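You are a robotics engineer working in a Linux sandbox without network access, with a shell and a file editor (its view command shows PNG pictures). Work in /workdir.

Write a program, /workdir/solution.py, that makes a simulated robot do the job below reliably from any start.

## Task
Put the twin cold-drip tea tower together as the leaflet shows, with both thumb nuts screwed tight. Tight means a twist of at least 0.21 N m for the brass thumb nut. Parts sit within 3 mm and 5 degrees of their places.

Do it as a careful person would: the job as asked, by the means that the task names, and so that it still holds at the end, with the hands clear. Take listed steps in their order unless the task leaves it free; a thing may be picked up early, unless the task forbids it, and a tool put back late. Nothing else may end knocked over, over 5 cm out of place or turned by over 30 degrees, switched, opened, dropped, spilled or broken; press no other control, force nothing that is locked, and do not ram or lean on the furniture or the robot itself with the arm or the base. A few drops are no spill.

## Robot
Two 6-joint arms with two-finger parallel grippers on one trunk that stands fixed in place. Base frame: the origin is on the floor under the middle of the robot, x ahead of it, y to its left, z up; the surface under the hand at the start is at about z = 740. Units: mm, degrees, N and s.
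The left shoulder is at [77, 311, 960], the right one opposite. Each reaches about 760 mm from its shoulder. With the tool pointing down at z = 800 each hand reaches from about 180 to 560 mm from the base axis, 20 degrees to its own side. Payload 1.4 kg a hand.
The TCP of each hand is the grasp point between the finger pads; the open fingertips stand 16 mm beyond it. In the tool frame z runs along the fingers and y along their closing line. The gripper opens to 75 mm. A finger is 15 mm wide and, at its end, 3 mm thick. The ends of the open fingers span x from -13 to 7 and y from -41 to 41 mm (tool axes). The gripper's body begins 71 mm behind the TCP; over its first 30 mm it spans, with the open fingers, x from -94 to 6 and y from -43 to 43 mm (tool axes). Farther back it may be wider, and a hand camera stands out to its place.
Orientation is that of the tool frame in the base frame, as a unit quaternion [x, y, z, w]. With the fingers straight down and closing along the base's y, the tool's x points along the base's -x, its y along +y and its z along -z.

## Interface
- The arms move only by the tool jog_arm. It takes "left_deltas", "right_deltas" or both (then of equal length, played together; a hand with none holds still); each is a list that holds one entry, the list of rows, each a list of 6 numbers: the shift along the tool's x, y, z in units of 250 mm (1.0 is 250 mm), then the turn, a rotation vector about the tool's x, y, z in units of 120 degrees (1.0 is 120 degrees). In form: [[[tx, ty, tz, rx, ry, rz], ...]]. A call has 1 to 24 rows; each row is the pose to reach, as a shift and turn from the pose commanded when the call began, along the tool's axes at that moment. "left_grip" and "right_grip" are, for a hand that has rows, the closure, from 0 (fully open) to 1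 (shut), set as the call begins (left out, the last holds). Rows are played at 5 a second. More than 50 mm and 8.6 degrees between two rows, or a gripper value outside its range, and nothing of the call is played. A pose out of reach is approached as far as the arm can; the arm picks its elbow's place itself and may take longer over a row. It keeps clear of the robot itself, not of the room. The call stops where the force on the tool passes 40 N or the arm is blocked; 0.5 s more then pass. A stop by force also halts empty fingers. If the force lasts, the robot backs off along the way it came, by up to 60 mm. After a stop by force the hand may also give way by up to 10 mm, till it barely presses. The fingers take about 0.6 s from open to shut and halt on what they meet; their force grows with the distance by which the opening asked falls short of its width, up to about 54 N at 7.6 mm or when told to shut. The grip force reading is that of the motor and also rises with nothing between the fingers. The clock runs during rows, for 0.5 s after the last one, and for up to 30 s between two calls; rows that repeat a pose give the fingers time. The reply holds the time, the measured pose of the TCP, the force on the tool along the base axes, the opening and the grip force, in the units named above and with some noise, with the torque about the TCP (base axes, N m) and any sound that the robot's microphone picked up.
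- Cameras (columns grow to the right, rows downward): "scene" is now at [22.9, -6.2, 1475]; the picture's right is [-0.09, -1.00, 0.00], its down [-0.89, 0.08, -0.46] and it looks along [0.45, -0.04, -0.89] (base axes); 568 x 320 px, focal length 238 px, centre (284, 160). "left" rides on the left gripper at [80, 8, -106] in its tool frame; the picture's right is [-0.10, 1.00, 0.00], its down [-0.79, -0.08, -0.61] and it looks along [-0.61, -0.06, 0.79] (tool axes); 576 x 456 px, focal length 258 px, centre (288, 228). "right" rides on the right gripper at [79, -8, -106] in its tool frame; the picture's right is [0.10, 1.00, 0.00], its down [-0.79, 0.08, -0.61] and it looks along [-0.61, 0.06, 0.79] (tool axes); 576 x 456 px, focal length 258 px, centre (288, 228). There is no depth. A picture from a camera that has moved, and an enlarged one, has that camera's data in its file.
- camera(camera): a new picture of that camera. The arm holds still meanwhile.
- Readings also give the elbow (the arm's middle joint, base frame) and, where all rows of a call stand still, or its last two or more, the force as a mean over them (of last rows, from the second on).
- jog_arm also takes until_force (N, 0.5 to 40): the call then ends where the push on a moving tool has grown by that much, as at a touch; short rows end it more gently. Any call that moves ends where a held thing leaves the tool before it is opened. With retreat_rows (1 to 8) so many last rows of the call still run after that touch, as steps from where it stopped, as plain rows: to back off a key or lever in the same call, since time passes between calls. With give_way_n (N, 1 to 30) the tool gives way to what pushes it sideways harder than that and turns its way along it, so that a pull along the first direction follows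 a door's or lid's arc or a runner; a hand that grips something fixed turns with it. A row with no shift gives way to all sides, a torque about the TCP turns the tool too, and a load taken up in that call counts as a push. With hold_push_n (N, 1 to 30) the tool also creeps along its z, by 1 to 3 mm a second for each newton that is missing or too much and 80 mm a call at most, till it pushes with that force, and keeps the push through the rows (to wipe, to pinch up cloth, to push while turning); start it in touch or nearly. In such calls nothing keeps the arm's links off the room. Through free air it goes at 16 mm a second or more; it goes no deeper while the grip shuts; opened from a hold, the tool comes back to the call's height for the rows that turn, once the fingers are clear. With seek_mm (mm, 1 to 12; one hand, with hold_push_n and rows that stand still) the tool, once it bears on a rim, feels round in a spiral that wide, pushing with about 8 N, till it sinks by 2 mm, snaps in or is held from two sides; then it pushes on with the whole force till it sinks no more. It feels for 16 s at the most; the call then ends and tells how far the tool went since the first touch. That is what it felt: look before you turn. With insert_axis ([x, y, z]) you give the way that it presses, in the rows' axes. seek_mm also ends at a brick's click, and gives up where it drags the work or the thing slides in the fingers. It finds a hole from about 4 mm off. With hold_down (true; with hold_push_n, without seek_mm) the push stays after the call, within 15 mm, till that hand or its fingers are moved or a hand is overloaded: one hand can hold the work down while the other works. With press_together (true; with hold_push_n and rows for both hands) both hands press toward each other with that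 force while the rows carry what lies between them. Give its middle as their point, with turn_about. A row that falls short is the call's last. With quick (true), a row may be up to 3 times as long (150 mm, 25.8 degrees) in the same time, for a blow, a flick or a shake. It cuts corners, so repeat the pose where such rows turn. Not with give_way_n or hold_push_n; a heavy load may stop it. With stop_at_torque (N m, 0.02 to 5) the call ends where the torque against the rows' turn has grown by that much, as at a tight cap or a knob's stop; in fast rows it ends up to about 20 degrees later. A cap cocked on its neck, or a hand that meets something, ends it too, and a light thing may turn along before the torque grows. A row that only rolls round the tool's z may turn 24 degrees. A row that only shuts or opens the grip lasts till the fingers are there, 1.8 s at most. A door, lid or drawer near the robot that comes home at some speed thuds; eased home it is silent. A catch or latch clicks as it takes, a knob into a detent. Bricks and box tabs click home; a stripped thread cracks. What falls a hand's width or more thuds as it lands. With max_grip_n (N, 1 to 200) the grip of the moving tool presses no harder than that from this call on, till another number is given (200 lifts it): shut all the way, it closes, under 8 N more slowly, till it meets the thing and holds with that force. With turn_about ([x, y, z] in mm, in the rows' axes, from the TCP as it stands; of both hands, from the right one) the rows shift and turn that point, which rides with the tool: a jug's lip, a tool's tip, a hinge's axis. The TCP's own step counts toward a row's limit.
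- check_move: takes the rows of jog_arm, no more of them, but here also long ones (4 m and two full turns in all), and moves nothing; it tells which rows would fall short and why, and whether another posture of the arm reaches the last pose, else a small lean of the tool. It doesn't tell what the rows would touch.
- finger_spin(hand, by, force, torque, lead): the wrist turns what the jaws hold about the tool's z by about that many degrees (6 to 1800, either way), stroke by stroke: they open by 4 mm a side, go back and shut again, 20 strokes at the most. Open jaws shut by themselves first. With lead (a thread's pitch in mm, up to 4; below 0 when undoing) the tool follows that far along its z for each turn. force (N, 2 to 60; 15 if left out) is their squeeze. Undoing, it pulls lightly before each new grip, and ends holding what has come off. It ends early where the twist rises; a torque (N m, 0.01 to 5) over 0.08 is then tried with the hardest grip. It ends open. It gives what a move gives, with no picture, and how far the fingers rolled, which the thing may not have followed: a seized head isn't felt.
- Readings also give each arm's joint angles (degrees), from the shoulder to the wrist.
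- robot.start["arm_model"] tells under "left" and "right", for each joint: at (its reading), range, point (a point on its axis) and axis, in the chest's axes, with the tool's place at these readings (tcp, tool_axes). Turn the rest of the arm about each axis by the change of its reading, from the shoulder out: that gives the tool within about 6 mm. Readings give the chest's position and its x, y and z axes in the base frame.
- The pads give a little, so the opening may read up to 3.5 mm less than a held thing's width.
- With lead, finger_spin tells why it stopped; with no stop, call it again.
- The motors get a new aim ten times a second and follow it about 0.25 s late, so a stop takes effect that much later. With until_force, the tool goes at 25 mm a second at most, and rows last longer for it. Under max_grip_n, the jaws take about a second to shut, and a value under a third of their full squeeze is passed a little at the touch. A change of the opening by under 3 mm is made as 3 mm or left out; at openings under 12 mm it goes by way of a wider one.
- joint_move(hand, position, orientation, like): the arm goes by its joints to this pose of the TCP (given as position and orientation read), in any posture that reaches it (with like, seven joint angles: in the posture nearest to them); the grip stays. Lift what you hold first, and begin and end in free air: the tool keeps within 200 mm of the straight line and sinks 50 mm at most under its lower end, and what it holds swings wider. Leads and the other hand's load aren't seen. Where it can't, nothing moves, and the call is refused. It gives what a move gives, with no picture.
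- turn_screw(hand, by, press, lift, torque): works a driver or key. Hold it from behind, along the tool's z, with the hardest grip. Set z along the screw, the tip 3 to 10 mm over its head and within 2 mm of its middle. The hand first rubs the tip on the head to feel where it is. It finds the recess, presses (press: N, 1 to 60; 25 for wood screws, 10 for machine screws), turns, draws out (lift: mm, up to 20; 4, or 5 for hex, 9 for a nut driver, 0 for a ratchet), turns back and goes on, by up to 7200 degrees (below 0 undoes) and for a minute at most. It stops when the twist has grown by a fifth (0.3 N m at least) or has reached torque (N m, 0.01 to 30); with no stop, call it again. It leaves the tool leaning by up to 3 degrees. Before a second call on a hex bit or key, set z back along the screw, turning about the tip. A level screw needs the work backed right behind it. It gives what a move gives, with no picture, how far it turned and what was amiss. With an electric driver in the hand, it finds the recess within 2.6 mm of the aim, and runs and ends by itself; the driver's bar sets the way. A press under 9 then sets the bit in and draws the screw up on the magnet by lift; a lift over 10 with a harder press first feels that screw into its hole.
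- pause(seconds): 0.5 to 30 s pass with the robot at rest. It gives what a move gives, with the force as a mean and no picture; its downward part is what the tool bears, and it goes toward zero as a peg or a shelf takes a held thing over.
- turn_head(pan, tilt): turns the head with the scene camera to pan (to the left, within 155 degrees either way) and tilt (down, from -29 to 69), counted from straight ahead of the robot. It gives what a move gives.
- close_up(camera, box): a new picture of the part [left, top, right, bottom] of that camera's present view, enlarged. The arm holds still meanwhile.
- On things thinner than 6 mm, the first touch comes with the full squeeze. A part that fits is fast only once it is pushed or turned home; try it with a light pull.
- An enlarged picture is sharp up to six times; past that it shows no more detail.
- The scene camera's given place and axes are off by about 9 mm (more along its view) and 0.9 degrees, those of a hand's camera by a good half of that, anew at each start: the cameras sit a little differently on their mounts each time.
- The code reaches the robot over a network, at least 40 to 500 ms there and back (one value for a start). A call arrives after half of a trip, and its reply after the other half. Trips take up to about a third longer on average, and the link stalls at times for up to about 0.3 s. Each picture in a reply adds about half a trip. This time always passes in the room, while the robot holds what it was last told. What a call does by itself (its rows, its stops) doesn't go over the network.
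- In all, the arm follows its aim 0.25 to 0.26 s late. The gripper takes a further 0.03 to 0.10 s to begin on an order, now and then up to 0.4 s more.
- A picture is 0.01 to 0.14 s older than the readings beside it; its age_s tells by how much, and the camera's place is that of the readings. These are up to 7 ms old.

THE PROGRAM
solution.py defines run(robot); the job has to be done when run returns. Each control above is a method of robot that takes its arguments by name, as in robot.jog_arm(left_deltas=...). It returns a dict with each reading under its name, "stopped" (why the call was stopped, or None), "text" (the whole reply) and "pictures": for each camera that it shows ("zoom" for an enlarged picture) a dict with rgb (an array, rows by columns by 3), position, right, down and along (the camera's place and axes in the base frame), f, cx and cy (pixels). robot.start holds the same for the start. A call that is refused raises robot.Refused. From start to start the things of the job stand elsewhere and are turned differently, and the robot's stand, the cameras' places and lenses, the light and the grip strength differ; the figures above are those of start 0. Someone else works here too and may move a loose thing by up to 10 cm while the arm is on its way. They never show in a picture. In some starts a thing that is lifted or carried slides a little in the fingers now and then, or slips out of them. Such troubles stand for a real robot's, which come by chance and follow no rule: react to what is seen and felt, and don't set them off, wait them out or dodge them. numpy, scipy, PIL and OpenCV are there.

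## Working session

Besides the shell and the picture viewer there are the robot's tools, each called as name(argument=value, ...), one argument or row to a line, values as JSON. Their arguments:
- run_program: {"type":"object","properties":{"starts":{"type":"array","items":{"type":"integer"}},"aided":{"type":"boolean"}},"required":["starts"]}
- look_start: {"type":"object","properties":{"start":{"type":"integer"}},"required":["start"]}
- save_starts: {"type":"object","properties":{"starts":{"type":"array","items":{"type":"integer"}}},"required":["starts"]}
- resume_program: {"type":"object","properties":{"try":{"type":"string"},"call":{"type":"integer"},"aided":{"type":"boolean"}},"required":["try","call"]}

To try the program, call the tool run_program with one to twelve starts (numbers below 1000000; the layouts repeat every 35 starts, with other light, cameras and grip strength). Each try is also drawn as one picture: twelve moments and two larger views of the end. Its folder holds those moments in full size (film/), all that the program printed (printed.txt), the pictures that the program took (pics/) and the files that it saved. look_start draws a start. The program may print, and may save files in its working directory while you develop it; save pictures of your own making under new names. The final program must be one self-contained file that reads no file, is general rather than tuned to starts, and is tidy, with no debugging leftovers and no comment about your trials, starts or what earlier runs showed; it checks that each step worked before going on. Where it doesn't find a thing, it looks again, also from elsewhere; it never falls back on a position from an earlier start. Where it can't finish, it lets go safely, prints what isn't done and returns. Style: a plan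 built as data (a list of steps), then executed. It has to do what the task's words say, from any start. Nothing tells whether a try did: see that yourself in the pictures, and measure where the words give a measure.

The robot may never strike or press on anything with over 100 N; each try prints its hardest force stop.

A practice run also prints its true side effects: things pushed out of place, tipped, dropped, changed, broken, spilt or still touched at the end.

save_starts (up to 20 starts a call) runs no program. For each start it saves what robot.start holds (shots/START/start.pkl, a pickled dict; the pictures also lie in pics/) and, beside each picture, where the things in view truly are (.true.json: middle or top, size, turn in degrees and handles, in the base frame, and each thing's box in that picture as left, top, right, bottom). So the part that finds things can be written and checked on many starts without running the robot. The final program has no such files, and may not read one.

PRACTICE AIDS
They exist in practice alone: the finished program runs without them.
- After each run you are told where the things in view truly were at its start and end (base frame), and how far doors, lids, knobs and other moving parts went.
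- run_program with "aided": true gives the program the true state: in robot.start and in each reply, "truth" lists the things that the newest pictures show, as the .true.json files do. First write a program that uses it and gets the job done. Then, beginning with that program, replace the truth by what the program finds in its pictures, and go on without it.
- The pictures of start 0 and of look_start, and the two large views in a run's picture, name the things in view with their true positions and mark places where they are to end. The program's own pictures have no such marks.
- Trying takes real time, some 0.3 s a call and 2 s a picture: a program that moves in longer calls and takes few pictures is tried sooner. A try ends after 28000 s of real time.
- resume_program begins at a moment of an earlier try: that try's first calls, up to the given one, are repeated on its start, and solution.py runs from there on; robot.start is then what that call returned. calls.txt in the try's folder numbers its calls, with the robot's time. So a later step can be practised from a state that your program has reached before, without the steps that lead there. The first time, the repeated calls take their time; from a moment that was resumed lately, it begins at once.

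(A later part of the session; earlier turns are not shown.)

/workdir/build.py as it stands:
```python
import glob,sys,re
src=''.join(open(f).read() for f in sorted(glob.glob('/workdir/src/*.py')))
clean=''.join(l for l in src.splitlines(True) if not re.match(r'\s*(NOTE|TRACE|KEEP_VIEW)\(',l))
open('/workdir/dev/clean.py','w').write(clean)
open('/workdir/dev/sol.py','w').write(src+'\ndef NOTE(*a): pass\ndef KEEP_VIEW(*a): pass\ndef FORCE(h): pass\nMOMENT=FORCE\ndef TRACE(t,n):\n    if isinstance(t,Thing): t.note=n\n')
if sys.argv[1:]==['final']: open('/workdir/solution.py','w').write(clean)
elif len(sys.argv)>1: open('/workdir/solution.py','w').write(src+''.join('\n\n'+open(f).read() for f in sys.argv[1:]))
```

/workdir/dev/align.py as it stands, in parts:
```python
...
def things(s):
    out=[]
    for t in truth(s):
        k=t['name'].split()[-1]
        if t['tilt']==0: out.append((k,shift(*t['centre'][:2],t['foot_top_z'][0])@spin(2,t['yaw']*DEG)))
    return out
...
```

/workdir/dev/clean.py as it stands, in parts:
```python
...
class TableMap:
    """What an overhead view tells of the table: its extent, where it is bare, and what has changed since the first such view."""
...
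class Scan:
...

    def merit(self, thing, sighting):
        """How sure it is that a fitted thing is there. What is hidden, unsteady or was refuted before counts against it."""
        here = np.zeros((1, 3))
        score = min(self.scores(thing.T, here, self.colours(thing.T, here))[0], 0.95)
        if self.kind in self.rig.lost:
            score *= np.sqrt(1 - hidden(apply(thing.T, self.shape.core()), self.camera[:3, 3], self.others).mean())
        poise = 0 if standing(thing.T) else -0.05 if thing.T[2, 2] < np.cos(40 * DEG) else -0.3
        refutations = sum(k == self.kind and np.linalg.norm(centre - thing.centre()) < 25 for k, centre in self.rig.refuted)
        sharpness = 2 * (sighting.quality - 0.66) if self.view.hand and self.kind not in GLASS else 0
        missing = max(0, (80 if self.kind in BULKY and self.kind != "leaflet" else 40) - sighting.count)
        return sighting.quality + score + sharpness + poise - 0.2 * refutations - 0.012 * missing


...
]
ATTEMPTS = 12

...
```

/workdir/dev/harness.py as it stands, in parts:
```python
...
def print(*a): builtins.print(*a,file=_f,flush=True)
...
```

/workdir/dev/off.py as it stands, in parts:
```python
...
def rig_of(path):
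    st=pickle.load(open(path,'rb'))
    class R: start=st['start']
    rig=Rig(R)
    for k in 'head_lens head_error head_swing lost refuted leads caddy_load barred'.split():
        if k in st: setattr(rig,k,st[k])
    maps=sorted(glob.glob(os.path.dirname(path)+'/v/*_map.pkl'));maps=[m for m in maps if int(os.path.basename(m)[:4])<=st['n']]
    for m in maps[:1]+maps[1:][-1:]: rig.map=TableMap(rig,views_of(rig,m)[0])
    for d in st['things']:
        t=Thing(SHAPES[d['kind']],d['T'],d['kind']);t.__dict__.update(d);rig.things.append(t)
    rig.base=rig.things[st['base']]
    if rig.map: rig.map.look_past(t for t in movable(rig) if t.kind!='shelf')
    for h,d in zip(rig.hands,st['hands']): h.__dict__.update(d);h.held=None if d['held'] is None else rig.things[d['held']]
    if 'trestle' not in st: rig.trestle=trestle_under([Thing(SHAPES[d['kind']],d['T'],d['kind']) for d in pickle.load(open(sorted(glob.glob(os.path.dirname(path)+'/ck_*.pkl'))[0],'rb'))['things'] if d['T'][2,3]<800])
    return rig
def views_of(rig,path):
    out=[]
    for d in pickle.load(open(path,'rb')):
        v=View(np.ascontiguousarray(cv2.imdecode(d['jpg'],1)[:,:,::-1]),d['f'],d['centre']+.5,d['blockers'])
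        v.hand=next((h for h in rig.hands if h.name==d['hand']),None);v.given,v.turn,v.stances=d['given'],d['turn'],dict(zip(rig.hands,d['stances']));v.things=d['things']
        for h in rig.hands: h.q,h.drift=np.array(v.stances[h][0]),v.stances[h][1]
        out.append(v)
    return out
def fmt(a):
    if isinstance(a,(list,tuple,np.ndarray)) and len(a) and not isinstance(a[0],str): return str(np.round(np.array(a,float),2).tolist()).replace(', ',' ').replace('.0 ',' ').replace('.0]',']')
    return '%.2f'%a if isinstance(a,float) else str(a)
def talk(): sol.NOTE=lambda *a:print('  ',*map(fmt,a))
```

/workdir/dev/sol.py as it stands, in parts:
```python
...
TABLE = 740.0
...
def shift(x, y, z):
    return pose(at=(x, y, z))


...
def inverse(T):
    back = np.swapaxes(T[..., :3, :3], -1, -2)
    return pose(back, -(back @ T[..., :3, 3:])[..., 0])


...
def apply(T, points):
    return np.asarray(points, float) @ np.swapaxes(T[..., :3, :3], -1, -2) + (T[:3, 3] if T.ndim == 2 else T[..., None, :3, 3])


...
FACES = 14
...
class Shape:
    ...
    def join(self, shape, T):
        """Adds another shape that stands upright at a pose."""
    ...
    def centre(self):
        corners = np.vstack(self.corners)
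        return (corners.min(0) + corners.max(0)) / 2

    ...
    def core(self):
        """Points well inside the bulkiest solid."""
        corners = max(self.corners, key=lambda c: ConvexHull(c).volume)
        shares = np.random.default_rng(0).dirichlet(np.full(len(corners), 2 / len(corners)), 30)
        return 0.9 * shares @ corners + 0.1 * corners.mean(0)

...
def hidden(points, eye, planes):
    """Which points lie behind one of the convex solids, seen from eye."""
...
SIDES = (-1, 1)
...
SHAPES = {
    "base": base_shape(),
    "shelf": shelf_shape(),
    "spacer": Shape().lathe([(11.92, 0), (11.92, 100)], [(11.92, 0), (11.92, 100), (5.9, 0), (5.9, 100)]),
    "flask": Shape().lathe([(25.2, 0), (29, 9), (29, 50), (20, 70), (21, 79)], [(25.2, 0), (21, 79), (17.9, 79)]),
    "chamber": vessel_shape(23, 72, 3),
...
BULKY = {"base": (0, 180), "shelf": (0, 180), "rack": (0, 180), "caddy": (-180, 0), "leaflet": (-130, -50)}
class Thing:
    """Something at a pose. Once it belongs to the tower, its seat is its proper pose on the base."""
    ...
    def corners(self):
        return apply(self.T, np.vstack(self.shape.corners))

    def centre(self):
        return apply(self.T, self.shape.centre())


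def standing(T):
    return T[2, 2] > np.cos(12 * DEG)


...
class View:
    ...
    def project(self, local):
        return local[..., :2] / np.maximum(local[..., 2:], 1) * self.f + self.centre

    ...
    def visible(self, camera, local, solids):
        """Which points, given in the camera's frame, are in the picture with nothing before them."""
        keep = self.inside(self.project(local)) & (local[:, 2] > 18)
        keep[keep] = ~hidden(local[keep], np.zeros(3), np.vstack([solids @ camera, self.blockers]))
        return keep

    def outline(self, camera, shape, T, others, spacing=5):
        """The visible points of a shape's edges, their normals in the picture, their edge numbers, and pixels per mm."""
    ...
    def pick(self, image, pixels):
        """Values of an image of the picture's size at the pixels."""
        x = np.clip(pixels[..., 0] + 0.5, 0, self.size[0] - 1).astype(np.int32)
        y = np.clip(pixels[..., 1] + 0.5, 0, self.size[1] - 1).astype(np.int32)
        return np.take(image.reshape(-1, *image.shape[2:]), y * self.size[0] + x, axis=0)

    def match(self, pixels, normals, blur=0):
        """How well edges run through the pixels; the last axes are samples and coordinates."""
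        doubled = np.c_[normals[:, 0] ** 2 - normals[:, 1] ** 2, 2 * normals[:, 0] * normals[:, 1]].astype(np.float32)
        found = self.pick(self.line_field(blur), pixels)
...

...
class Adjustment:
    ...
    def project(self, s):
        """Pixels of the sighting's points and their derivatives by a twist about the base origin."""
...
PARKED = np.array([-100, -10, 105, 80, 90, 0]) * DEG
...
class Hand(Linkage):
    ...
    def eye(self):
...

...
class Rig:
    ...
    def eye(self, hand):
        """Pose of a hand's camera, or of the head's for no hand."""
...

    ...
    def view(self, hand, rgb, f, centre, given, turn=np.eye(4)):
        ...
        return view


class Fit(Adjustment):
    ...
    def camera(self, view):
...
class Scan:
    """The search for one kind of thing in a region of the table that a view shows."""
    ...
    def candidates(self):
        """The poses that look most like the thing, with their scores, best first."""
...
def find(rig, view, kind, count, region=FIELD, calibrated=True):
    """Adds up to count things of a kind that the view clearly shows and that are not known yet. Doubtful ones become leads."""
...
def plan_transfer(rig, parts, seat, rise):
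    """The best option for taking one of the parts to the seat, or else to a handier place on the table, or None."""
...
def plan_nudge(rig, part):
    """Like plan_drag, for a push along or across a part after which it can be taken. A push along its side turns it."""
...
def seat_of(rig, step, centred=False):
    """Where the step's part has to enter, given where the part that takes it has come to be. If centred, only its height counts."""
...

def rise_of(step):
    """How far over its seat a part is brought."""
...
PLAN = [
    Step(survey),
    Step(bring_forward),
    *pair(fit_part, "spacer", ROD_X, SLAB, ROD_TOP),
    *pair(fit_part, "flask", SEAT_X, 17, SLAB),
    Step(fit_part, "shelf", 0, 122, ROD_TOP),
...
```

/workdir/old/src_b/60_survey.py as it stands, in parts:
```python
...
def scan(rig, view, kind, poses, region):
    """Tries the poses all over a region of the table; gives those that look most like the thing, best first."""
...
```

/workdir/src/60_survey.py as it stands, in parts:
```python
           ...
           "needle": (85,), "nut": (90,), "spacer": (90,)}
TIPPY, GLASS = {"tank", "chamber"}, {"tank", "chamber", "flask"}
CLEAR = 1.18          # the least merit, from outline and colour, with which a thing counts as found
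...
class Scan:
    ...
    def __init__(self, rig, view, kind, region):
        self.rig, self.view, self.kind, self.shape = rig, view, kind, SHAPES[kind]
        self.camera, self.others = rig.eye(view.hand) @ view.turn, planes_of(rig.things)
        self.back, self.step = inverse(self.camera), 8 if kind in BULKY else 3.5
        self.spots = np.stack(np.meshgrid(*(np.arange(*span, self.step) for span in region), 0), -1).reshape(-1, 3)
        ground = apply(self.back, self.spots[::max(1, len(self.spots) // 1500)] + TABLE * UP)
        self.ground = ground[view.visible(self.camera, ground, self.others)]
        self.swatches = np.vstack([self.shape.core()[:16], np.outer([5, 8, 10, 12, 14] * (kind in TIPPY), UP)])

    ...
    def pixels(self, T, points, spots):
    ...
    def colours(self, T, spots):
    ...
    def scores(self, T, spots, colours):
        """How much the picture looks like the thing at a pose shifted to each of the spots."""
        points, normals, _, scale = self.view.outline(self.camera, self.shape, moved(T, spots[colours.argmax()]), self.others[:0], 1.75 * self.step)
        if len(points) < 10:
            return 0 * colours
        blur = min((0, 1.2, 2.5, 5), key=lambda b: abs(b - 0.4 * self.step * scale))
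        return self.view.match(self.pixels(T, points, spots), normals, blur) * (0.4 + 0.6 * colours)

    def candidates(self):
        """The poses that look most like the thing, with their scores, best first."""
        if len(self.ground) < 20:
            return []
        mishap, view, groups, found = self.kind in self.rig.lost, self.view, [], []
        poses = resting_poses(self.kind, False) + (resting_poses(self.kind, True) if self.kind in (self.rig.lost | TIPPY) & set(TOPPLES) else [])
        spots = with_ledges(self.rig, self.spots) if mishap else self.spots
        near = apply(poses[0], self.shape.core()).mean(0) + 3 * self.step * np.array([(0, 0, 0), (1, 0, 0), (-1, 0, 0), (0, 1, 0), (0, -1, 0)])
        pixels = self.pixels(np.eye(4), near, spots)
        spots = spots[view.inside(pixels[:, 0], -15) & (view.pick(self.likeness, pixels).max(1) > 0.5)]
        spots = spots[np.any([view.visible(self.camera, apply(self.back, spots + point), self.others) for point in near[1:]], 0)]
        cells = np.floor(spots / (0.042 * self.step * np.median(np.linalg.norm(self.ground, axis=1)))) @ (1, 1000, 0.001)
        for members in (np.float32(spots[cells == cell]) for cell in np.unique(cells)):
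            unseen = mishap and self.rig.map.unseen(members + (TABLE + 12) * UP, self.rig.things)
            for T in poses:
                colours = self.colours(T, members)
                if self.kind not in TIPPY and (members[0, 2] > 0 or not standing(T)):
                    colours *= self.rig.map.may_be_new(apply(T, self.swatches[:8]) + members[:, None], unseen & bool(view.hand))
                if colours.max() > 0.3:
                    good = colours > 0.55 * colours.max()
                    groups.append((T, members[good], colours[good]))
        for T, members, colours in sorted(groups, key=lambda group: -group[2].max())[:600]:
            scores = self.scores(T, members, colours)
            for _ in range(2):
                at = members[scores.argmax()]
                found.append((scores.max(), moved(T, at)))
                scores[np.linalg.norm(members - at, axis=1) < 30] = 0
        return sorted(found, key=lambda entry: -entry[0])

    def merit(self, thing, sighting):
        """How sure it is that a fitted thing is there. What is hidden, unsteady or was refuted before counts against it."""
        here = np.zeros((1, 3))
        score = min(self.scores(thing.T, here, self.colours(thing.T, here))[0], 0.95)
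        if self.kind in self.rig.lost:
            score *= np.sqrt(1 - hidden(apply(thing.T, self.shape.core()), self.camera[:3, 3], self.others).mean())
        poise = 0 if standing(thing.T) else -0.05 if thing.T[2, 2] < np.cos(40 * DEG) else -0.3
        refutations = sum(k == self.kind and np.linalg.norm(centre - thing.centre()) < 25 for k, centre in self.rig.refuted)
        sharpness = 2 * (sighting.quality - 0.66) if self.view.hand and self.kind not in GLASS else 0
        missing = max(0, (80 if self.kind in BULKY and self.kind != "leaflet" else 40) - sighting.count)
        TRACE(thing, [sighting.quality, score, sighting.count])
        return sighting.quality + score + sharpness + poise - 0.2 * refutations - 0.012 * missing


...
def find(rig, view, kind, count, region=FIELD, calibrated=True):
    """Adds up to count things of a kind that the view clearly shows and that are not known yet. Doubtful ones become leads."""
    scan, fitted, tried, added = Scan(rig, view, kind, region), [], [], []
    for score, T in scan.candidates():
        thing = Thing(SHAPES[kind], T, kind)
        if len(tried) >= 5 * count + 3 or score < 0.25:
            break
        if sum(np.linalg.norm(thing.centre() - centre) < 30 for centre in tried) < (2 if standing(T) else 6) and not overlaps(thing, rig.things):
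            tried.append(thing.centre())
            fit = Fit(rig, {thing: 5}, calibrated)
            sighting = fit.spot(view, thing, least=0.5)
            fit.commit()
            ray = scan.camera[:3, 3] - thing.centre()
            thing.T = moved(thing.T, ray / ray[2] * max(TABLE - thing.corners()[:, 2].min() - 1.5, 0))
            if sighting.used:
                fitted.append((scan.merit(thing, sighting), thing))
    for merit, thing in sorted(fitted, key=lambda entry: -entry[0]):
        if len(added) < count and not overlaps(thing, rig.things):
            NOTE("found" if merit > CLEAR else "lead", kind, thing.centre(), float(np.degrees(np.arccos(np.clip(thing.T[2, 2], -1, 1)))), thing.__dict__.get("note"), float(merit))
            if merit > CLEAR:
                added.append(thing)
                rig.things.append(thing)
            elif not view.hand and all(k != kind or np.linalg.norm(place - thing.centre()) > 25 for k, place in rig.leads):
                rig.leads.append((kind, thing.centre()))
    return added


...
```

View /tmp/a.png

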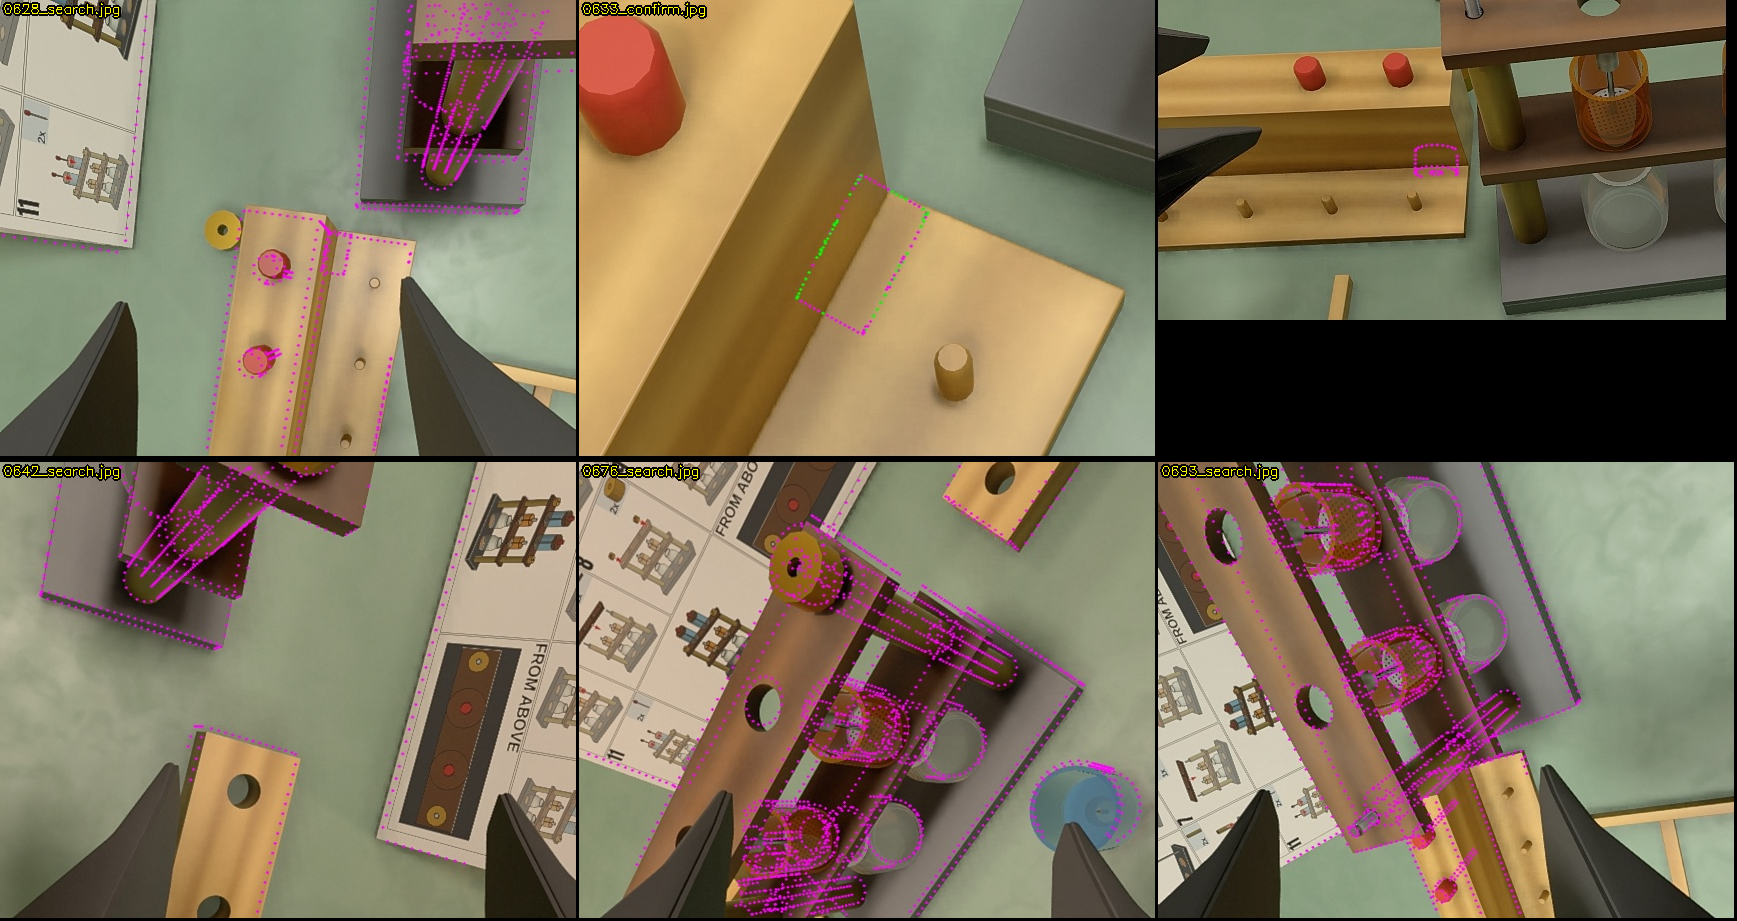

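```bash
cd /workdir/dev; cat > t_g2.py <<'E'
from off import *
run='/workdir/runs/040_start361'
for name in sys.argv[1:]:
    rig=rig_of('/workdir/runs/039_start361/ck_0615.pkl');v=views_of(rig,run+'/v/%s.pkl'%name)[0];talk();print(name)
    c=apply(rig.eye(v.hand),(0,0,330));region=np.clip(c[:2,None]+(-230,230),rig.map.extent[:,:1],rig.map.extent[:,1:])
    t0=time.time()
    if os.environ.get('C'):
        for s,T in Scan(rig,v,'nut',region).candidates()[:300]:
            if s>.25 and (T[2,3]<760 and standing(T) or s>float(os.environ['C'])): print('  %.2f'%s,apply(T,SHAPES['nut'].centre()),standing(T))
    find(rig,v,'nut',1,region);print(time.time()-t0)
E
export OPENBLAS_NUM_THREADS=1; C=.62 python3 t_g2.py 0628_search | head -60
```

```text
0628_search
  0.91 [546.42 151.15 762.7 ] False
  0.86 [500.92 182.65 754.7 ] False
  0.85 [500.92 182.65 754.7 ] False
  0.85 [483.42 105.65 776.7 ] False
  0.83 [619.92 151.15 748.  ] True
  0.82 [514.92 179.15 754.7 ] False
  0.82 [416.92  67.15 754.7 ] False
  0.82 [514.92 179.15 754.7 ] False
  0.80 [500.92 182.65 754.7 ] False
  0.79 [500.92 182.65 754.7 ] False
  0.79 [546.42 186.15 762.7 ] False
  0.78 [546.42 158.15 762.7 ] False
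  0.78 [483.42 105.65 776.7 ] False
  0.77 [518.42 242.15 754.7 ] False
  0.76 [416.92  67.15 754.7 ] False
  0.75 [497.42 182.65 754.7 ] False
  0.75 [546.42 189.65 762.7 ] False
  0.75 [546.42 161.65 762.7 ] False
  0.74 [483.42 102.15 776.7 ] False
  0.73 [497.42 182.65 754.7 ] False
  0.72 [416.92  67.15 754.7 ] False
  0.70 [542.92 291.15 762.7 ] False
  0.69 [542.92 284.15 762.7 ] False
  0.69 [479.92 105.65 776.7 ] False
  0.68 [458.92  91.65 889.16] False
  0.68 [462.42  95.15 770.  ] True
  0.68 [546.42 193.15 762.7 ] False
  0.67 [546.42 151.15 762.7 ] False
  0.67 [497.42 179.15 754.7 ] False
  0.66 [497.42 179.15 754.7 ] False
  0.65 [546.42 308.65 762.7 ] False
  0.65 [416.92  67.15 754.7 ] False
  0.65 [458.92  91.65 889.16] False
  0.65 [539.42 231.65 762.7 ] False
  0.39 [486.92 158.15 748.  ] True
  0.38 [507.92 238.65 756.  ] True
  0.36 [546.42 147.65 748.  ] True
  0.33 [507.92 179.15 756.  ] True
  0.30 [577.92 144.15 748.  ] True
  0.30 [511.42 294.65 756.  ] True
   found nut [620.11 153.75 747.98] 0.02 [0.92 0.84 43] 2.27
1.9633722305297852
```

```bash
cd /workdir; python3 - <<'E'
import sys;sys.path[:0]=['dev'];from ed import sub
sub('60_survey.py','''        score = min(self.scores(thing.T, here, self.colours(thing.T, here))[0], 0.95)
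        if self.kind in self.rig.lost:
            score *= np.sqrt(1 - hidden(apply(thing.T, self.shape.core()), self.camera[:3, 3], self.others).mean())
''','''        score = min(self.scores(thing.T, here, self.colours(thing.T, here))[0], 0.95)
        if self.mishap and self.kind not in GLASS:
            score -= hidden(apply(thing.T, self.shape.core()), self.camera[:3, 3], self.others).mean()
            score -= 0.35 * (thing.corners()[:, 2].min() > TABLE + 6 and self.kind != "shelf")
''',
'''        return self.view.match(self.pixels(T, points, spots), normals, blur) * (0.4 + 0.6 * colours)
''','''        pixels, contrast = self.pixels(T, points, spots), 1
        if self.mishap and self.kind in WOOD_TINTED:
            inner, outer = (self.view.pick(self.likeness, pixels + side * self.step * scale * normals) for side in SIDES)
            contrast = np.minimum(0.3 + 1.4 * np.abs(inner - outer).mean(1), 1)
        return self.view.match(pixels, normals, blur) * (0.4 + 0.6 * colours) * contrast
''',
'''TIPPY, GLASS = {"tank", "chamber"}, {"tank", "chamber", "flask"}''','''TIPPY, GLASS, WOOD_TINTED = {"tank", "chamber"}, {"tank", "chamber", "flask"}, {"nut", "spacer", "lid"}''',
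'''        self.rig, self.view, self.kind, self.shape = rig, view, kind, SHAPES[kind]
''','''        self.rig, self.view, self.kind, self.shape, self.mishap = rig, view, kind, SHAPES[kind], kind in rig.lost
''','''        mishap, view, groups, found = self.kind in self.rig.lost, self.view, [], []''','''        mishap, view, groups, found = self.mishap, self.view, [], []''',
'len(tried) >= 5 * count + 3 or','len(tried) >= 5 * count + 3 + 6 * scan.mishap or')
E
python3 build.py; cd dev; cat > t_g3.py <<'E'
# ghosts: search views in which all is known, with each kind declared lost
from off import *
files=sorted(f for f in glob.glob('/workdir/runs/03[3-9]_*/v/*_search.pkl')+glob.glob('/workdir/runs/040_*/v/*_search.pkl') if int(f[-15:-11])>150 and '033_start190' not in f)
part,n=int(sys.argv[1]),int(sys.argv[2]);kinds=sys.argv[3].split(',');files=files[part::n]
for f in files:
    run=f[:f.index('/v/')];c=int(f[-15:-11]);cks=[p for p in sorted(glob.glob(run+'/ck_*.pkl')) if int(p[-8:-4])<=c] or ['/workdir/runs/039_start361/ck_0615.pkl']
    rig=rig_of(cks[-1]);v=views_of(rig,f)[0];o=[]
    known=[Thing(SHAPES[k],T,k) for k,T,_ in v.things if not('start361' in f and k=='nut' and T[2,3]<960)]
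    for kind in kinds:
        rig.things=list(known);rig.base=known[0];rig.lost={kind};rig.refuted=[];notes=[];sol.NOTE=lambda *a:notes.append(a)
        e=rig.eye(v.hand);p=e[:3,3]+e[:3,2]*(TABLE-e[2,3])/e[2,2];region=np.clip(p[:2,None]+(-200,200),rig.map.extent[:,:1],rig.map.extent[:,1:])
        if (region[:,1]-region[:,0]).min()<10: continue
        find(rig,v,kind,1,region)
        o+=['%s %s t%d %s %.2f'%(kind,fmt(a[2].round()),a[3],fmt(a[4]),a[5]) for a in notes if a[0]=='found']
    print(f[14:],' | '.join(o),flush=True)
E
export OPENBLAS_NUM_THREADS=1; python3 t_g2.py 0628_search 0642_search 0676_search 0693_search 0729_search | grep -v lead; ls ../runs/03[3-9]_*/v/*_search.pkl | awk -F/ '{if (substr($5,1,4)+0>150) print $3}' | sort | uniq -c | tr '\n' ' '
```

```text
0628_search
   found nut [620.11 153.75 747.98] 0.02 [0.92 0.84 43] 2.27
1.2998814582824707
0642_search
1.1594500541687012
0676_search
1.0694453716278076
0693_search
1.3199398517608643
0729_search
1.1277377605438232
      2 033_start175      33 033_start190       4 033_start203       3 033_start208       9 034_start231       1 034_start236       1 035_start256       1 035_start259       2 035_start267       1 039_start354       1 039_start361 
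```

```bash
cd /workdir/dev; export OPENBLAS_NUM_THREADS=1; sed -i "s/ and '033_start190' not in f)/ and ('033_start190' not in f or int(f[-15:-11])%4==0))/" t_g3.py; time (for k in 0 1; do timeout 400 python3 t_g3.py $k 2 nut,spacer,lid,filter,needle,flask > /tmp/g$k.txt 2>&1 & done; wait); cat /tmp/g0.txt /tmp/g1.txt | sort | cut -c1-260
```

```text
033_start175/v/0394_search.pkl 
033_start175/v/0688_search.pkl nut [138 -383 755] t73 [0.98 0.78 24] 2.17 | spacer [148 -393 754] t85 [0.95 0.95 12] 2.10
033_start190/v/0996_search.pkl needle [177 -391 745] t85 [0.86 0.75 28] 1.82 | flask [169 -659 768] t89 [0.77 0.95 81] 1.67
033_start190/v/1048_search.pkl nut [124 -400 755] t81 [0.85 0.67 21] 1.63
033_start190/v/1068_search.pkl nut [158 0 755] t90 [0.75 0.33 53] 1.23 | spacer [205 -225 762] t103 [0.77 0.78 26] 1.55 | flask [176 130 770] t106 [0.66 0.6 100] 1.21
033_start190/v/1076_search.pkl flask [475 -189 791] t95 [0.55 0.95 88] 1.45
033_start190/v/1080_search.pkl nut [202 101 755] t77 [0.84 0.94 31] 1.98 | flask [174 295 773] t77 [0.62 0.76 87] 1.33
033_start190/v/1084_search.pkl 
033_start190/v/1104_search.pkl 
033_start190/v/1116_search.pkl spacer [200 153 757] t82 [0.7 0.45 68] 1.19 | flask [184 98 767] t89 [0.73 0.68 103] 1.36
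033_start190/v/1120_search.pkl 
033_start203/v/0302_search.pkl nut [146 144 755] t68 [0.94 0.95 32] 2.31 | spacer [281 303 752] t92 [0.85 0.88 42] 2.06 | flask [296 291 768] t92 [0.76 0.91 92] 1.62
033_start203/v/0304_search.pkl flask [593 167 769] t89 [0.89 0.56 41] 1.40
033_start203/v/0307_search.pkl nut [146 -293 755] t78 [0.96 0.69 30] 2.08 | flask [118 -403 769] t101 [0.81 0.95 78] 1.71
033_start203/v/0309_search.pkl nut [148 -359 755] t100 [0.96 0.82 29] 2.20
033_start208/v/0951_search.pkl 
033_start208/v/0953_search.pkl 
033_start208/v/0956_search.pkl nut [150 61 755] t80 [0.95 0.95 36] 2.38 | spacer [145 162 753] t88 [0.89 0.7 26] 1.84
034_start231/v/0405_search.pkl 
034_start231/v/0408_search.pkl 
034_start231/v/0425_search.pkl 
034_start231/v/0442_search.pkl filter [189 -87 773] t0 [0.85 0.59 88] 1.82
034_start231/v/0467_search.pkl flask [201 210 768] t96 [0.81 0.68 53] 1.44
034_start231/v/0471_search.pkl filter [181 -104 753] t104 [0.68 0.54 59] 1.20 | flask [430 36 769] t89 [0.96 0.59 23] 1.29
034_start231/v/0487_search.pkl filter [189 -87 773] t0 [0.82 0.68 81] 1.81
034_start231/v/0489_search.pkl flask [189 205 769] t92 [0.86 0.77 47] 1.58
034_start231/v/0494_search.pkl 
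034_start236/v/1011_search.pkl 
035_start256/v/0435_search.pkl needle [529 -404 774] t83 [0.65 0.6 43] 1.19 | flask [505 -401 770] t85 [0.75 0.95 19] 1.40
035_start259/v/0772_search.pkl 
035_start267/v/0788_search.pkl needle [337 -94 747] t81 [0.63 0.84 33] 1.29
035_start267/v/0811_search.pkl flask [399 -13 768] t89 [0.7 0.58 92] 1.23
039_start354/v/0247_search.pkl nut [148 372 755] t79 [0.99 0.65 20] 2.00 | spacer [227 346 758] t81 [0.9 0.18 63] 1.51 | flask [189 355 799] t90 [0.85 0.78 66] 1.58
039_start361/v/0647_search.pkl spacer [676 1 768] t68 [0.87 0.54 37] 1.75
040_start361/v/0628_search.pkl nut [620 154 748] t0 [0.92 0.78 43] 2.21 | flask [452 287 780] t0 [0.6 0.86 18] 1.19
040_start361/v/0642_search.pkl 
040_start361/v/0676_search.pkl 
040_start361/v/0693_search.pkl 
040_start361/v/0729_search.pkl 
real	1m35.924s
user	2m59.519s
sys	0m0.722s
```

```bash
cd /workdir/dev; cat > t_g4.py <<'E'
from off import *
import viz
ims=[]
for a in sys.argv[1:]:
    r,c,kind=a.split(':');f='/workdir/runs/%s/v/%s_search.pkl'%(r,c);run=f[:f.index('/v/')];c=int(c);cks=[p for p in sorted(glob.glob(run+'/ck_*.pkl')) if int(p[-8:-4])<=c] or ['/workdir/runs/039_start361/ck_0615.pkl']
    rig=rig_of(cks[-1]);v=views_of(rig,f)[0];rig.things=[Thing(SHAPES[k],T,k) for k,T,_ in v.things];rig.base=rig.things[0];rig.lost={kind};rig.refuted=[]
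    e=rig.eye(v.hand);p=e[:3,3]+e[:3,2]*(TABLE-e[2,3])/e[2,2];region=np.clip(p[:2,None]+(-200,200),rig.map.extent[:,:1],rig.map.extent[:,1:])
    I=np.ascontiguousarray(v.rgb[:,:,::-1]).copy()
    for t in find(rig,v,kind,1,region):
        P=v.outline(e,t.shape,t.T,np.zeros((0,FACES,4)),4)[0]
        for p in v.project(apply(inverse(e)@t.T,P)): cv2.circle(I,(int(p[0]),int(p[1])),1,(255,0,255),-1)
    cv2.putText(I,a,(3,14),0,.5,(0,255,255),1);ims.append(cv2.resize(I,None,fx=.75,fy=.75,interpolation=cv2.INTER_AREA))
while len(ims)%4: ims.append(ims[0]*0)
cv2.imwrite('/tmp/a.png',np.vstack([np.hstack(ims[k:k+4]) for k in range(0,len(ims),4)]))
E
export OPENBLAS_NUM_THREADS=1; python3 t_g4.py 033_start175:0688:nut 033_start203:0302:nut 033_start203:0302:spacer 033_start208:0956:nut 039_start354:0247:nut 033_start190:0996:needle 033_start190:0996:flask 033_start203:0302:flask 034_start231:0489:flask 039_start361:0647:spacer 035_start267:0788:needle 033_start190:1116:flask
```

```text
(no output)
```

View /tmp/a.png

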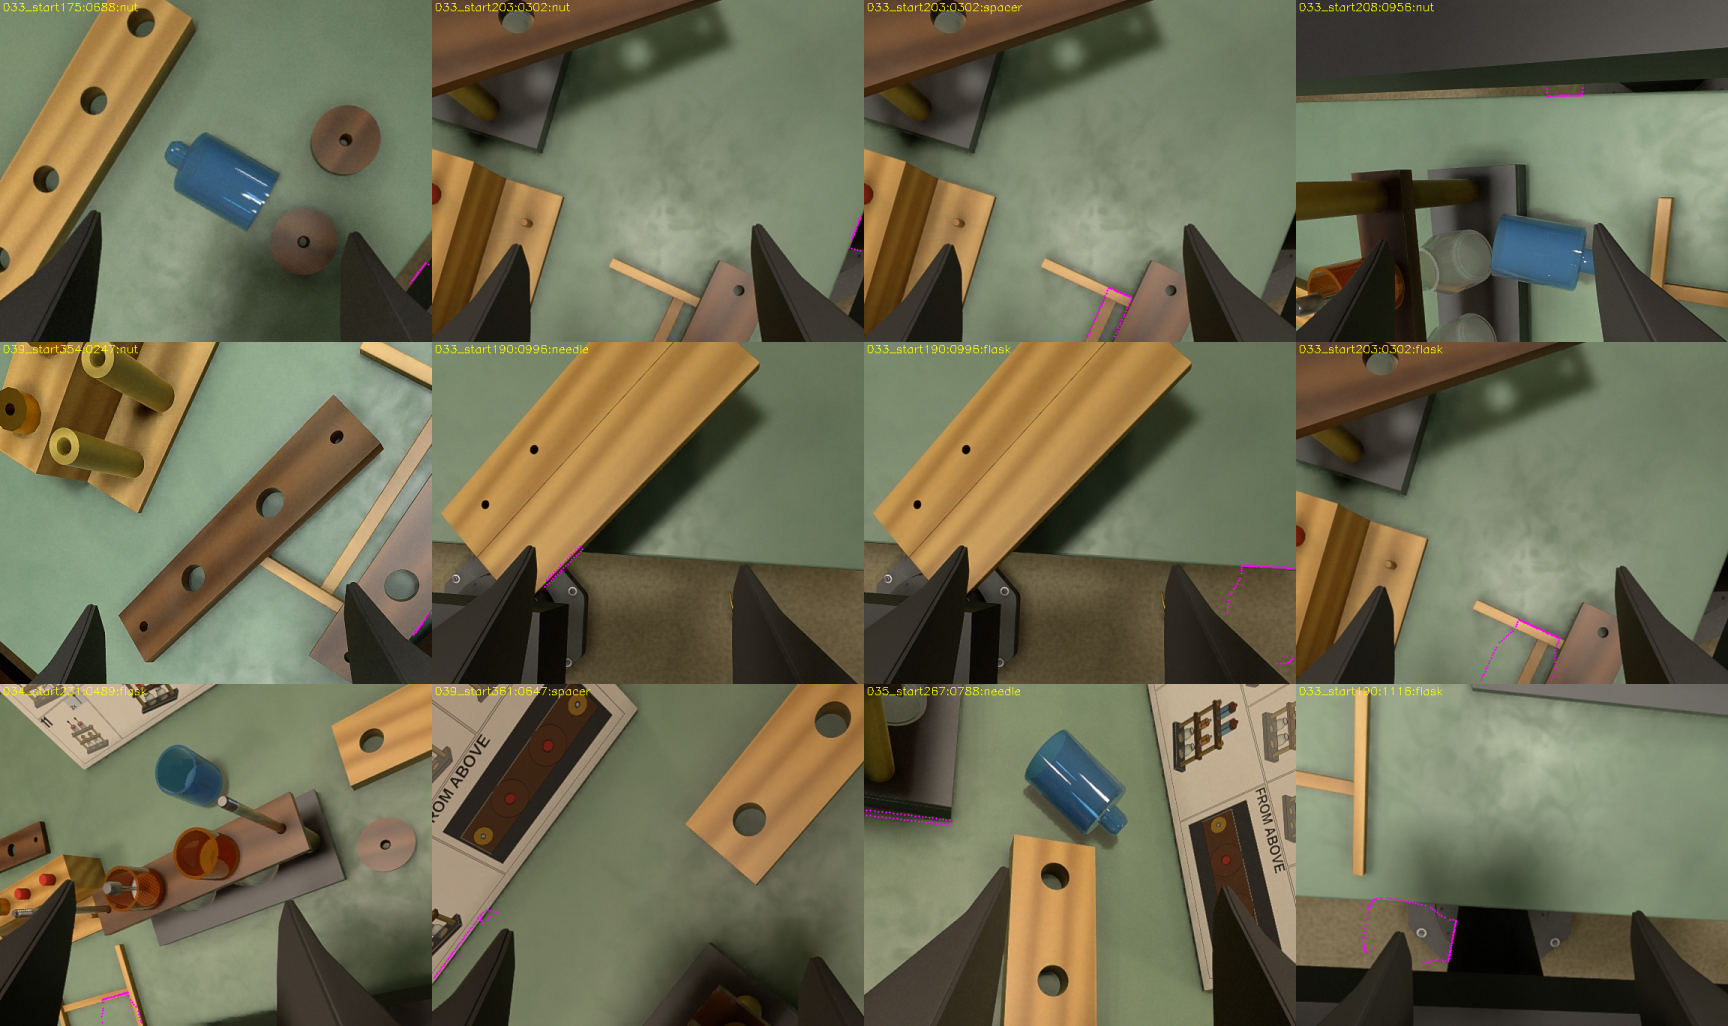

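```bash
cd /workdir; python3 - <<'E'
import sys;sys.path[:0]=['dev'];from ed import sub
sub('60_survey.py','''        if self.mishap and self.kind not in GLASS:
            score -= hidden(apply(thing.T, self.shape.core()), self.camera[:3, 3], self.others).mean()
            score -= 0.35 * (thing.corners()[:, 2].min() > TABLE + 6 and self.kind != "shelf")
''','''        if self.mishap and self.kind not in TIPPY | set(BULKY):
            skin = apply(thing.T, self.shape.skin(8))
            unseen = ~self.view.visible(self.camera, apply(self.back, skin), self.others) if self.view.hand else hidden(skin, self.camera[:3, 3], self.others)
            score -= 1.6 * max(unseen.mean() - 0.1, 0) + 0.3 * (skin[:, 2].min() > TABLE + 6)
''')
E
python3 build.py; cd dev;  export OPENBLAS_NUM_THREADS=1; time (for k in 0 1; do timeout 400 python3 t_g3.py $k 2 nut,spacer,lid,filter,needle,flask,chamber,tank > /tmp/g$k.txt 2>&1 & done; wait); cat /tmp/g0.txt /tmp/g1.txt | sort | grep "\[" | cut -c1-260
```

```text
033_start175/v/0688_search.pkl nut [152 -406 755] t104 [0.8 0.43 34] 1.38
033_start190/v/0996_search.pkl flask [169 -659 768] t89 [0.77 0.6 81] 1.33
033_start190/v/1068_search.pkl nut [158 0 755] t90 [0.75 0.33 53] 1.23 | chamber [300 184 764] t93 [0.75 0.64 128] 1.35
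033_start190/v/1076_search.pkl chamber [495 -319 791] t86 [0.53 0.95 71] 1.43 | tank [487 -251 768] t91 [0.55 0.76 42] 1.26
033_start190/v/1080_search.pkl nut [202 154 755] t78 [0.7 0.71 62] 1.44 | flask [184 282 769] t97 [0.54 0.76 165] 1.24 | chamber [187 357 763] t83 [0.63 0.79 182] 1.37 | tank [167 296 775] t101 [0.57 0.77 199] 1.29
033_start190/v/1084_search.pkl chamber [338 -539 766] t80 [0.72 0.78 131] 1.45
033_start190/v/1116_search.pkl spacer [200 153 757] t82 [0.7 0.45 68] 1.19 | chamber [341 168 769] t103 [0.67 0.72 127] 1.34
033_start190/v/1120_search.pkl chamber [491 -339 796] t58 [0.83 0.93 77] 1.71
033_start203/v/0302_search.pkl nut [146 144 755] t68 [0.94 0.21 32] 1.57 | spacer [281 303 752] t92 [0.85 0.05 42] 1.23 | chamber [443 249 762] t85 [0.74 0.87 131] 1.56
033_start203/v/0307_search.pkl nut [146 -293 755] t78 [0.96 0.02 30] 1.40 | flask [118 -403 769] t101 [0.81 0.64 78] 1.39
033_start203/v/0309_search.pkl nut [148 -395 755] t100 [0.93 0.17 29] 1.45
033_start208/v/0956_search.pkl nut [150 61 755] t99 [0.95 0.34 36] 1.77 | tank [286 75 775] t68 [0.74 0.95 188] 1.64
034_start231/v/0405_search.pkl chamber [315 -63 901] t105 [0.54 0.95 73] 1.44
034_start231/v/0442_search.pkl filter [189 -87 773] t0 [0.85 0.59 88] 1.82
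034_start231/v/0471_search.pkl tank [307 59 789] t97 [0.73 0.57 176] 1.26
034_start231/v/0487_search.pkl filter [189 -87 773] t0 [0.82 0.68 81] 1.81
034_start231/v/0494_search.pkl filter [186 -93 773] t0 [0.81 0.17 63] 1.28
035_start256/v/0435_search.pkl tank [480 -423 775] t75 [0.85 0.95 49] 1.75
035_start259/v/0772_search.pkl tank [319 -253 777] t48 [0.9 0.84 24] 1.51
039_start354/v/0247_search.pkl spacer [227 346 758] t81 [0.9 -0.1 63] 1.23 | chamber [463 325 768] t56 [0.57 0.82 57] 1.34
039_start361/v/0647_search.pkl chamber [482 -109 786] t88 [0.52 0.73 101] 1.20
040_start361/v/0628_search.pkl nut [620 154 748] t0 [0.92 0.74 43] 2.17
real	2m48.155s
user	5m23.892s
sys	0m0.673s
```

```bash
cd /workdir; python3 - <<'E'
import sys;sys.path[:0]=['dev'];from ed import sub
sub('60_survey.py','''        if self.mishap and self.kind not in TIPPY | set(BULKY):
            skin = apply(thing.T, self.shape.skin(8))
            unseen = ~self.view.visible(self.camera, apply(self.back, skin), self.others) if self.view.hand else hidden(skin, self.camera[:3, 3], self.others)
            score -= 1.6 * max(unseen.mean() - 0.1, 0) + 0.3 * (skin[:, 2].min() > TABLE + 6)
''','''        if self.mishap and self.kind not in BULKY:
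            score -= self.suspicion(apply(thing.T, self.shape.skin(8)))
''','''    def merit(self, thing, sighting):''','''    def suspicion(self, skin):
        """How much it tells against a lost part that it would be partly out of sight, on top of something or under the robot."""
        if self.view.hand:
            unseen = 1 - self.view.visible(self.camera, apply(self.back, skin), self.others).mean()
        else:
            unseen = hidden(skin, self.camera[:3, 3], self.others).mean() * (self.kind not in TIPPY)
        raised = skin[:, 2].min() > TABLE + 6 and self.kind not in TIPPY
        return 1.6 * max(unseen - 0.1, 0) + 0.3 * raised + 0.8 * (skin[:, 0].mean() < 165)

    def merit(self, thing, sighting):''')
sub('90_plan.py','ATTEMPTS = 12','ATTEMPTS = 16')
E
python3 build.py; python3 dev/undef.py dev/clean.py | grep -v ^unused; cd dev; cat > t_g5.py <<'E'
# real finds of lost parts: are they still found?
from off import *
import re
for run in sys.argv[1:]:
    L=open(run+'/out.txt').read().split('\n')
    for i,l in enumerate(L):
        m=re.match(r'\s+#(\d+) (found) (\w+) \[(\S+) (\S+) (\S+)\] (\S+) (\[.*\]|None) (\S+)',l)
        if not m or int(m[1])<90 or m[3] in('caddy','shelf'): continue
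        n,kind,c=int(m[1]),m[3],np.array([float(m[k]) for k in(4,5,6)])
        ps=glob.glob(run+'/v/%04d_map.pkl'%n)+glob.glob(run+'/v/%04d_search.pkl'%n)
        cks=[p for p in sorted(glob.glob(run+'/ck_*.pkl')) if int(p[-8:-4])<=n]
        if not ps or not cks: continue
        rig=rig_of(cks[-1]);v=views_of(rig,ps[0])[0]
        rig.things=[t for t in [Thing(SHAPES[k],T,k) for k,T,_ in v.things] if not(t.kind==kind and np.linalg.norm(t.centre()-c)<2)];rig.base=rig.things[0]
        if not v.hand: rig.map=TableMap(rig,v)
        rig.lost={kind};rig.refuted=[];notes=[];sol.NOTE=lambda *a:notes.append(a)
        find(rig,v,kind,1,c[:2,None]+(-120,120))
        print(run[8:],n,kind,c.round(),'t'+m[7],m[9],'hand' if v.hand else 'head','->',*['%s %s t%d %.2f'%(a[0],fmt(a[2].round()),a[3],a[5]) for a in notes[:1]],flush=True)
E
export OPENBLAS_NUM_THREADS=1; time (python3 t_g5.py ../runs/033_start1[78]* ../runs/034_* > /tmp/g0.txt 2>&1 & python3 t_g5.py ../runs/03[579]_* > /tmp/g1.txt 2>&1; wait); cat /tmp/g0.txt /tmp/g1.txt
```

```text
never used: {'run'}
methods never used: ['doubt']
033_start175 394 chamber [ 720. -438.  767.] t57.04 1.41 hand -> found [719 -437 768] t57 1.36
033_start175 688 tank [ 335. -352.  771.] t92.35 1.35 hand -> found [335 -352 770] t91 1.55
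033_start177 400 filter [ 201. -123.  773.] t0.32 1.34 head -> found [201 -123 773] t0 1.33
033_start179 643 filter [303. -94. 773.] t0.27 1.67 head -> found [303 -94 773] t0 1.61
033_start188 524 tank [ 310. -378.  768.] t90.28 1.42 head -> found [310 -378 768] t90 1.42
034_start175 306 chamber [ 628. -434.  766.] t90.16 1.33 head -> found [628 -434 765] t90 1.31
034_start175 917 tank [ 343. -352.  768.] t90.24 1.20 head -> found [343 -353 768] t90 1.37
034_start188 522 tank [ 306. -377.  769.] t90.26 1.46 head -> found [308 -378 767] t90 1.44
034_start203 850 tank [ 278. -275.  769.] t89.68 1.59 head -> found [278 -275 769] t89 1.59
034_start211 273 tank [319. 161. 769.] t89.28 1.62 head -> found [319 160 769] t89 1.62
034_start231 408 filter [190. -86. 773.] t0.15 1.74 hand -> found [190 -86 773] t0 1.85
034_start231 425 filter [190. -86. 773.] t0.25 1.35 hand -> found [190 -86 773] t0 1.71
034_start231 442 filter [ 342. -101.  888.] t85.20 1.31 hand ->
034_start231 471 filter [186. -88. 773.] t0.86 1.29 hand -> found [187 -88 773] t0 1.88
034_start231 494 filter [ 184. -109.  754.] t102.05 1.52 hand -> found [186 -93 773] t0 1.91
034_start233 768 tank [ 706. -350.  768.] t90.42 1.65 head -> found [706 -350 769] t90 1.61
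035_start254 859 lid [ 357. -163.  749.] t0.08 1.85 head -> found [357 -163 749] t0 1.85
035_start256 435 chamber [ 632. -364.  762.] t90.15 1.49 hand -> found [631 -364 763] t89 1.45
035_start257 266 chamber [ 357. -561.  769.] t50.43 1.30 head -> found [357 -562 768] t51 1.32
035_start259 772 tank [ 494. -233.  779.] t47.69 1.54 hand -> found [494 -233 778] t46 1.54
035_start267 715 tank [527.  -7. 778.] t42.80 1.29 head -> lead [528 -8 777] t42 1.17
035_start267 788 tank [489. -55. 769.] t90.34 1.45 hand -> found [489 -55 769] t90 1.39
035_start267 811 tank [462. -70. 768.] t90.21 1.62 hand -> found [462 -70 768] t90 1.60
037_start285 304 chamber [ 349. -243.  776.] t0.60 1.60 head -> found [349 -243 775] t0 1.60
037_start285 378 lid [ 312. -536.  749.] t0.14 1.74 head -> found [312 -537 749] t0 1.75
037_start300 894 lid [ 388. -615.  749.] t0.23 1.77 head -> found [388 -615 749] t0 1.77
037_start305 781 tank [ 543. -262.  768.] t91.36 1.51 head -> found [543 -262 768] t91 1.50
039_start352 326 chamber [ 475. -324.  767.] t51.33 1.34 head -> found [475 -324 767] t51 1.34
039_start361 624 nut [ 607. -154.  755.] t89.87 1.45 head -> lead [602 -55 755] t89 -0.55
039_start361 634 nut [ 607. -154.  755.] t89.86 1.24 head -> lead [602 -55 755] t89 -0.54
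039_start361 647 nut [521. -78. 777.] t86.81 1.59 hand -> lead [522 -78 777] t86 0.57
039_start363 617 tank [ 303. -383.  767.] t90.65 1.43 head -> found [302 -381 768] t90 1.47
039_start371 92 filter [ 194. -154.  773.] t0.27 1.89 hand -> found [194 -154 773] t0 1.84
039_start376 191 flask [ 255. -401.  780.] t0.89 1.74 head -> found [255 -401 780] t0 1.68
039_start396 845 tank [366. 157. 770.] t89.64 1.46 head -> found [363 156 775] t88 1.45
real	0m26.826s
user	0m45.848s
sys	0m0.632s
```

```bash
cd /workdir/dev; export OPENBLAS_NUM_THREADS=1; python3 - <<'E'
from off import *
rig=rig_of('/workdir/runs/039_start361/ck_0615.pkl');talk()
for h in rig.hands: h.q=h.aim=PARKED
nut=Thing(SHAPES['nut'],shift(620.1,153.7,740),'nut');rig.things.append(nut);step=PLAN[15]
o=plan_transfer(rig,[nut],seat_of(rig,step),rise_of(step));print(o and (o.ease,o.merit,o.grasp.hand.name,o.grasp.target[:3,3],o.grasp.pick))
if not o: print(plan_nudge(rig,nut))
E
cd ..; cp -r src old/src_l; python3 build.py dev/harness.py
```

```text
(np.float64(0.14547462039014578), np.float64(-19.50797026764386), 'left', array([520., 475., 740.]), array([[-0.91,  0.26,  0.33, -1.98],
       [ 0.24,  0.97, -0.09,  0.53],
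       [-0.34,  0.  , -0.94, 19.14],
       [ 0.  ,  0.  ,  0.  ,  1.  ]]))
```

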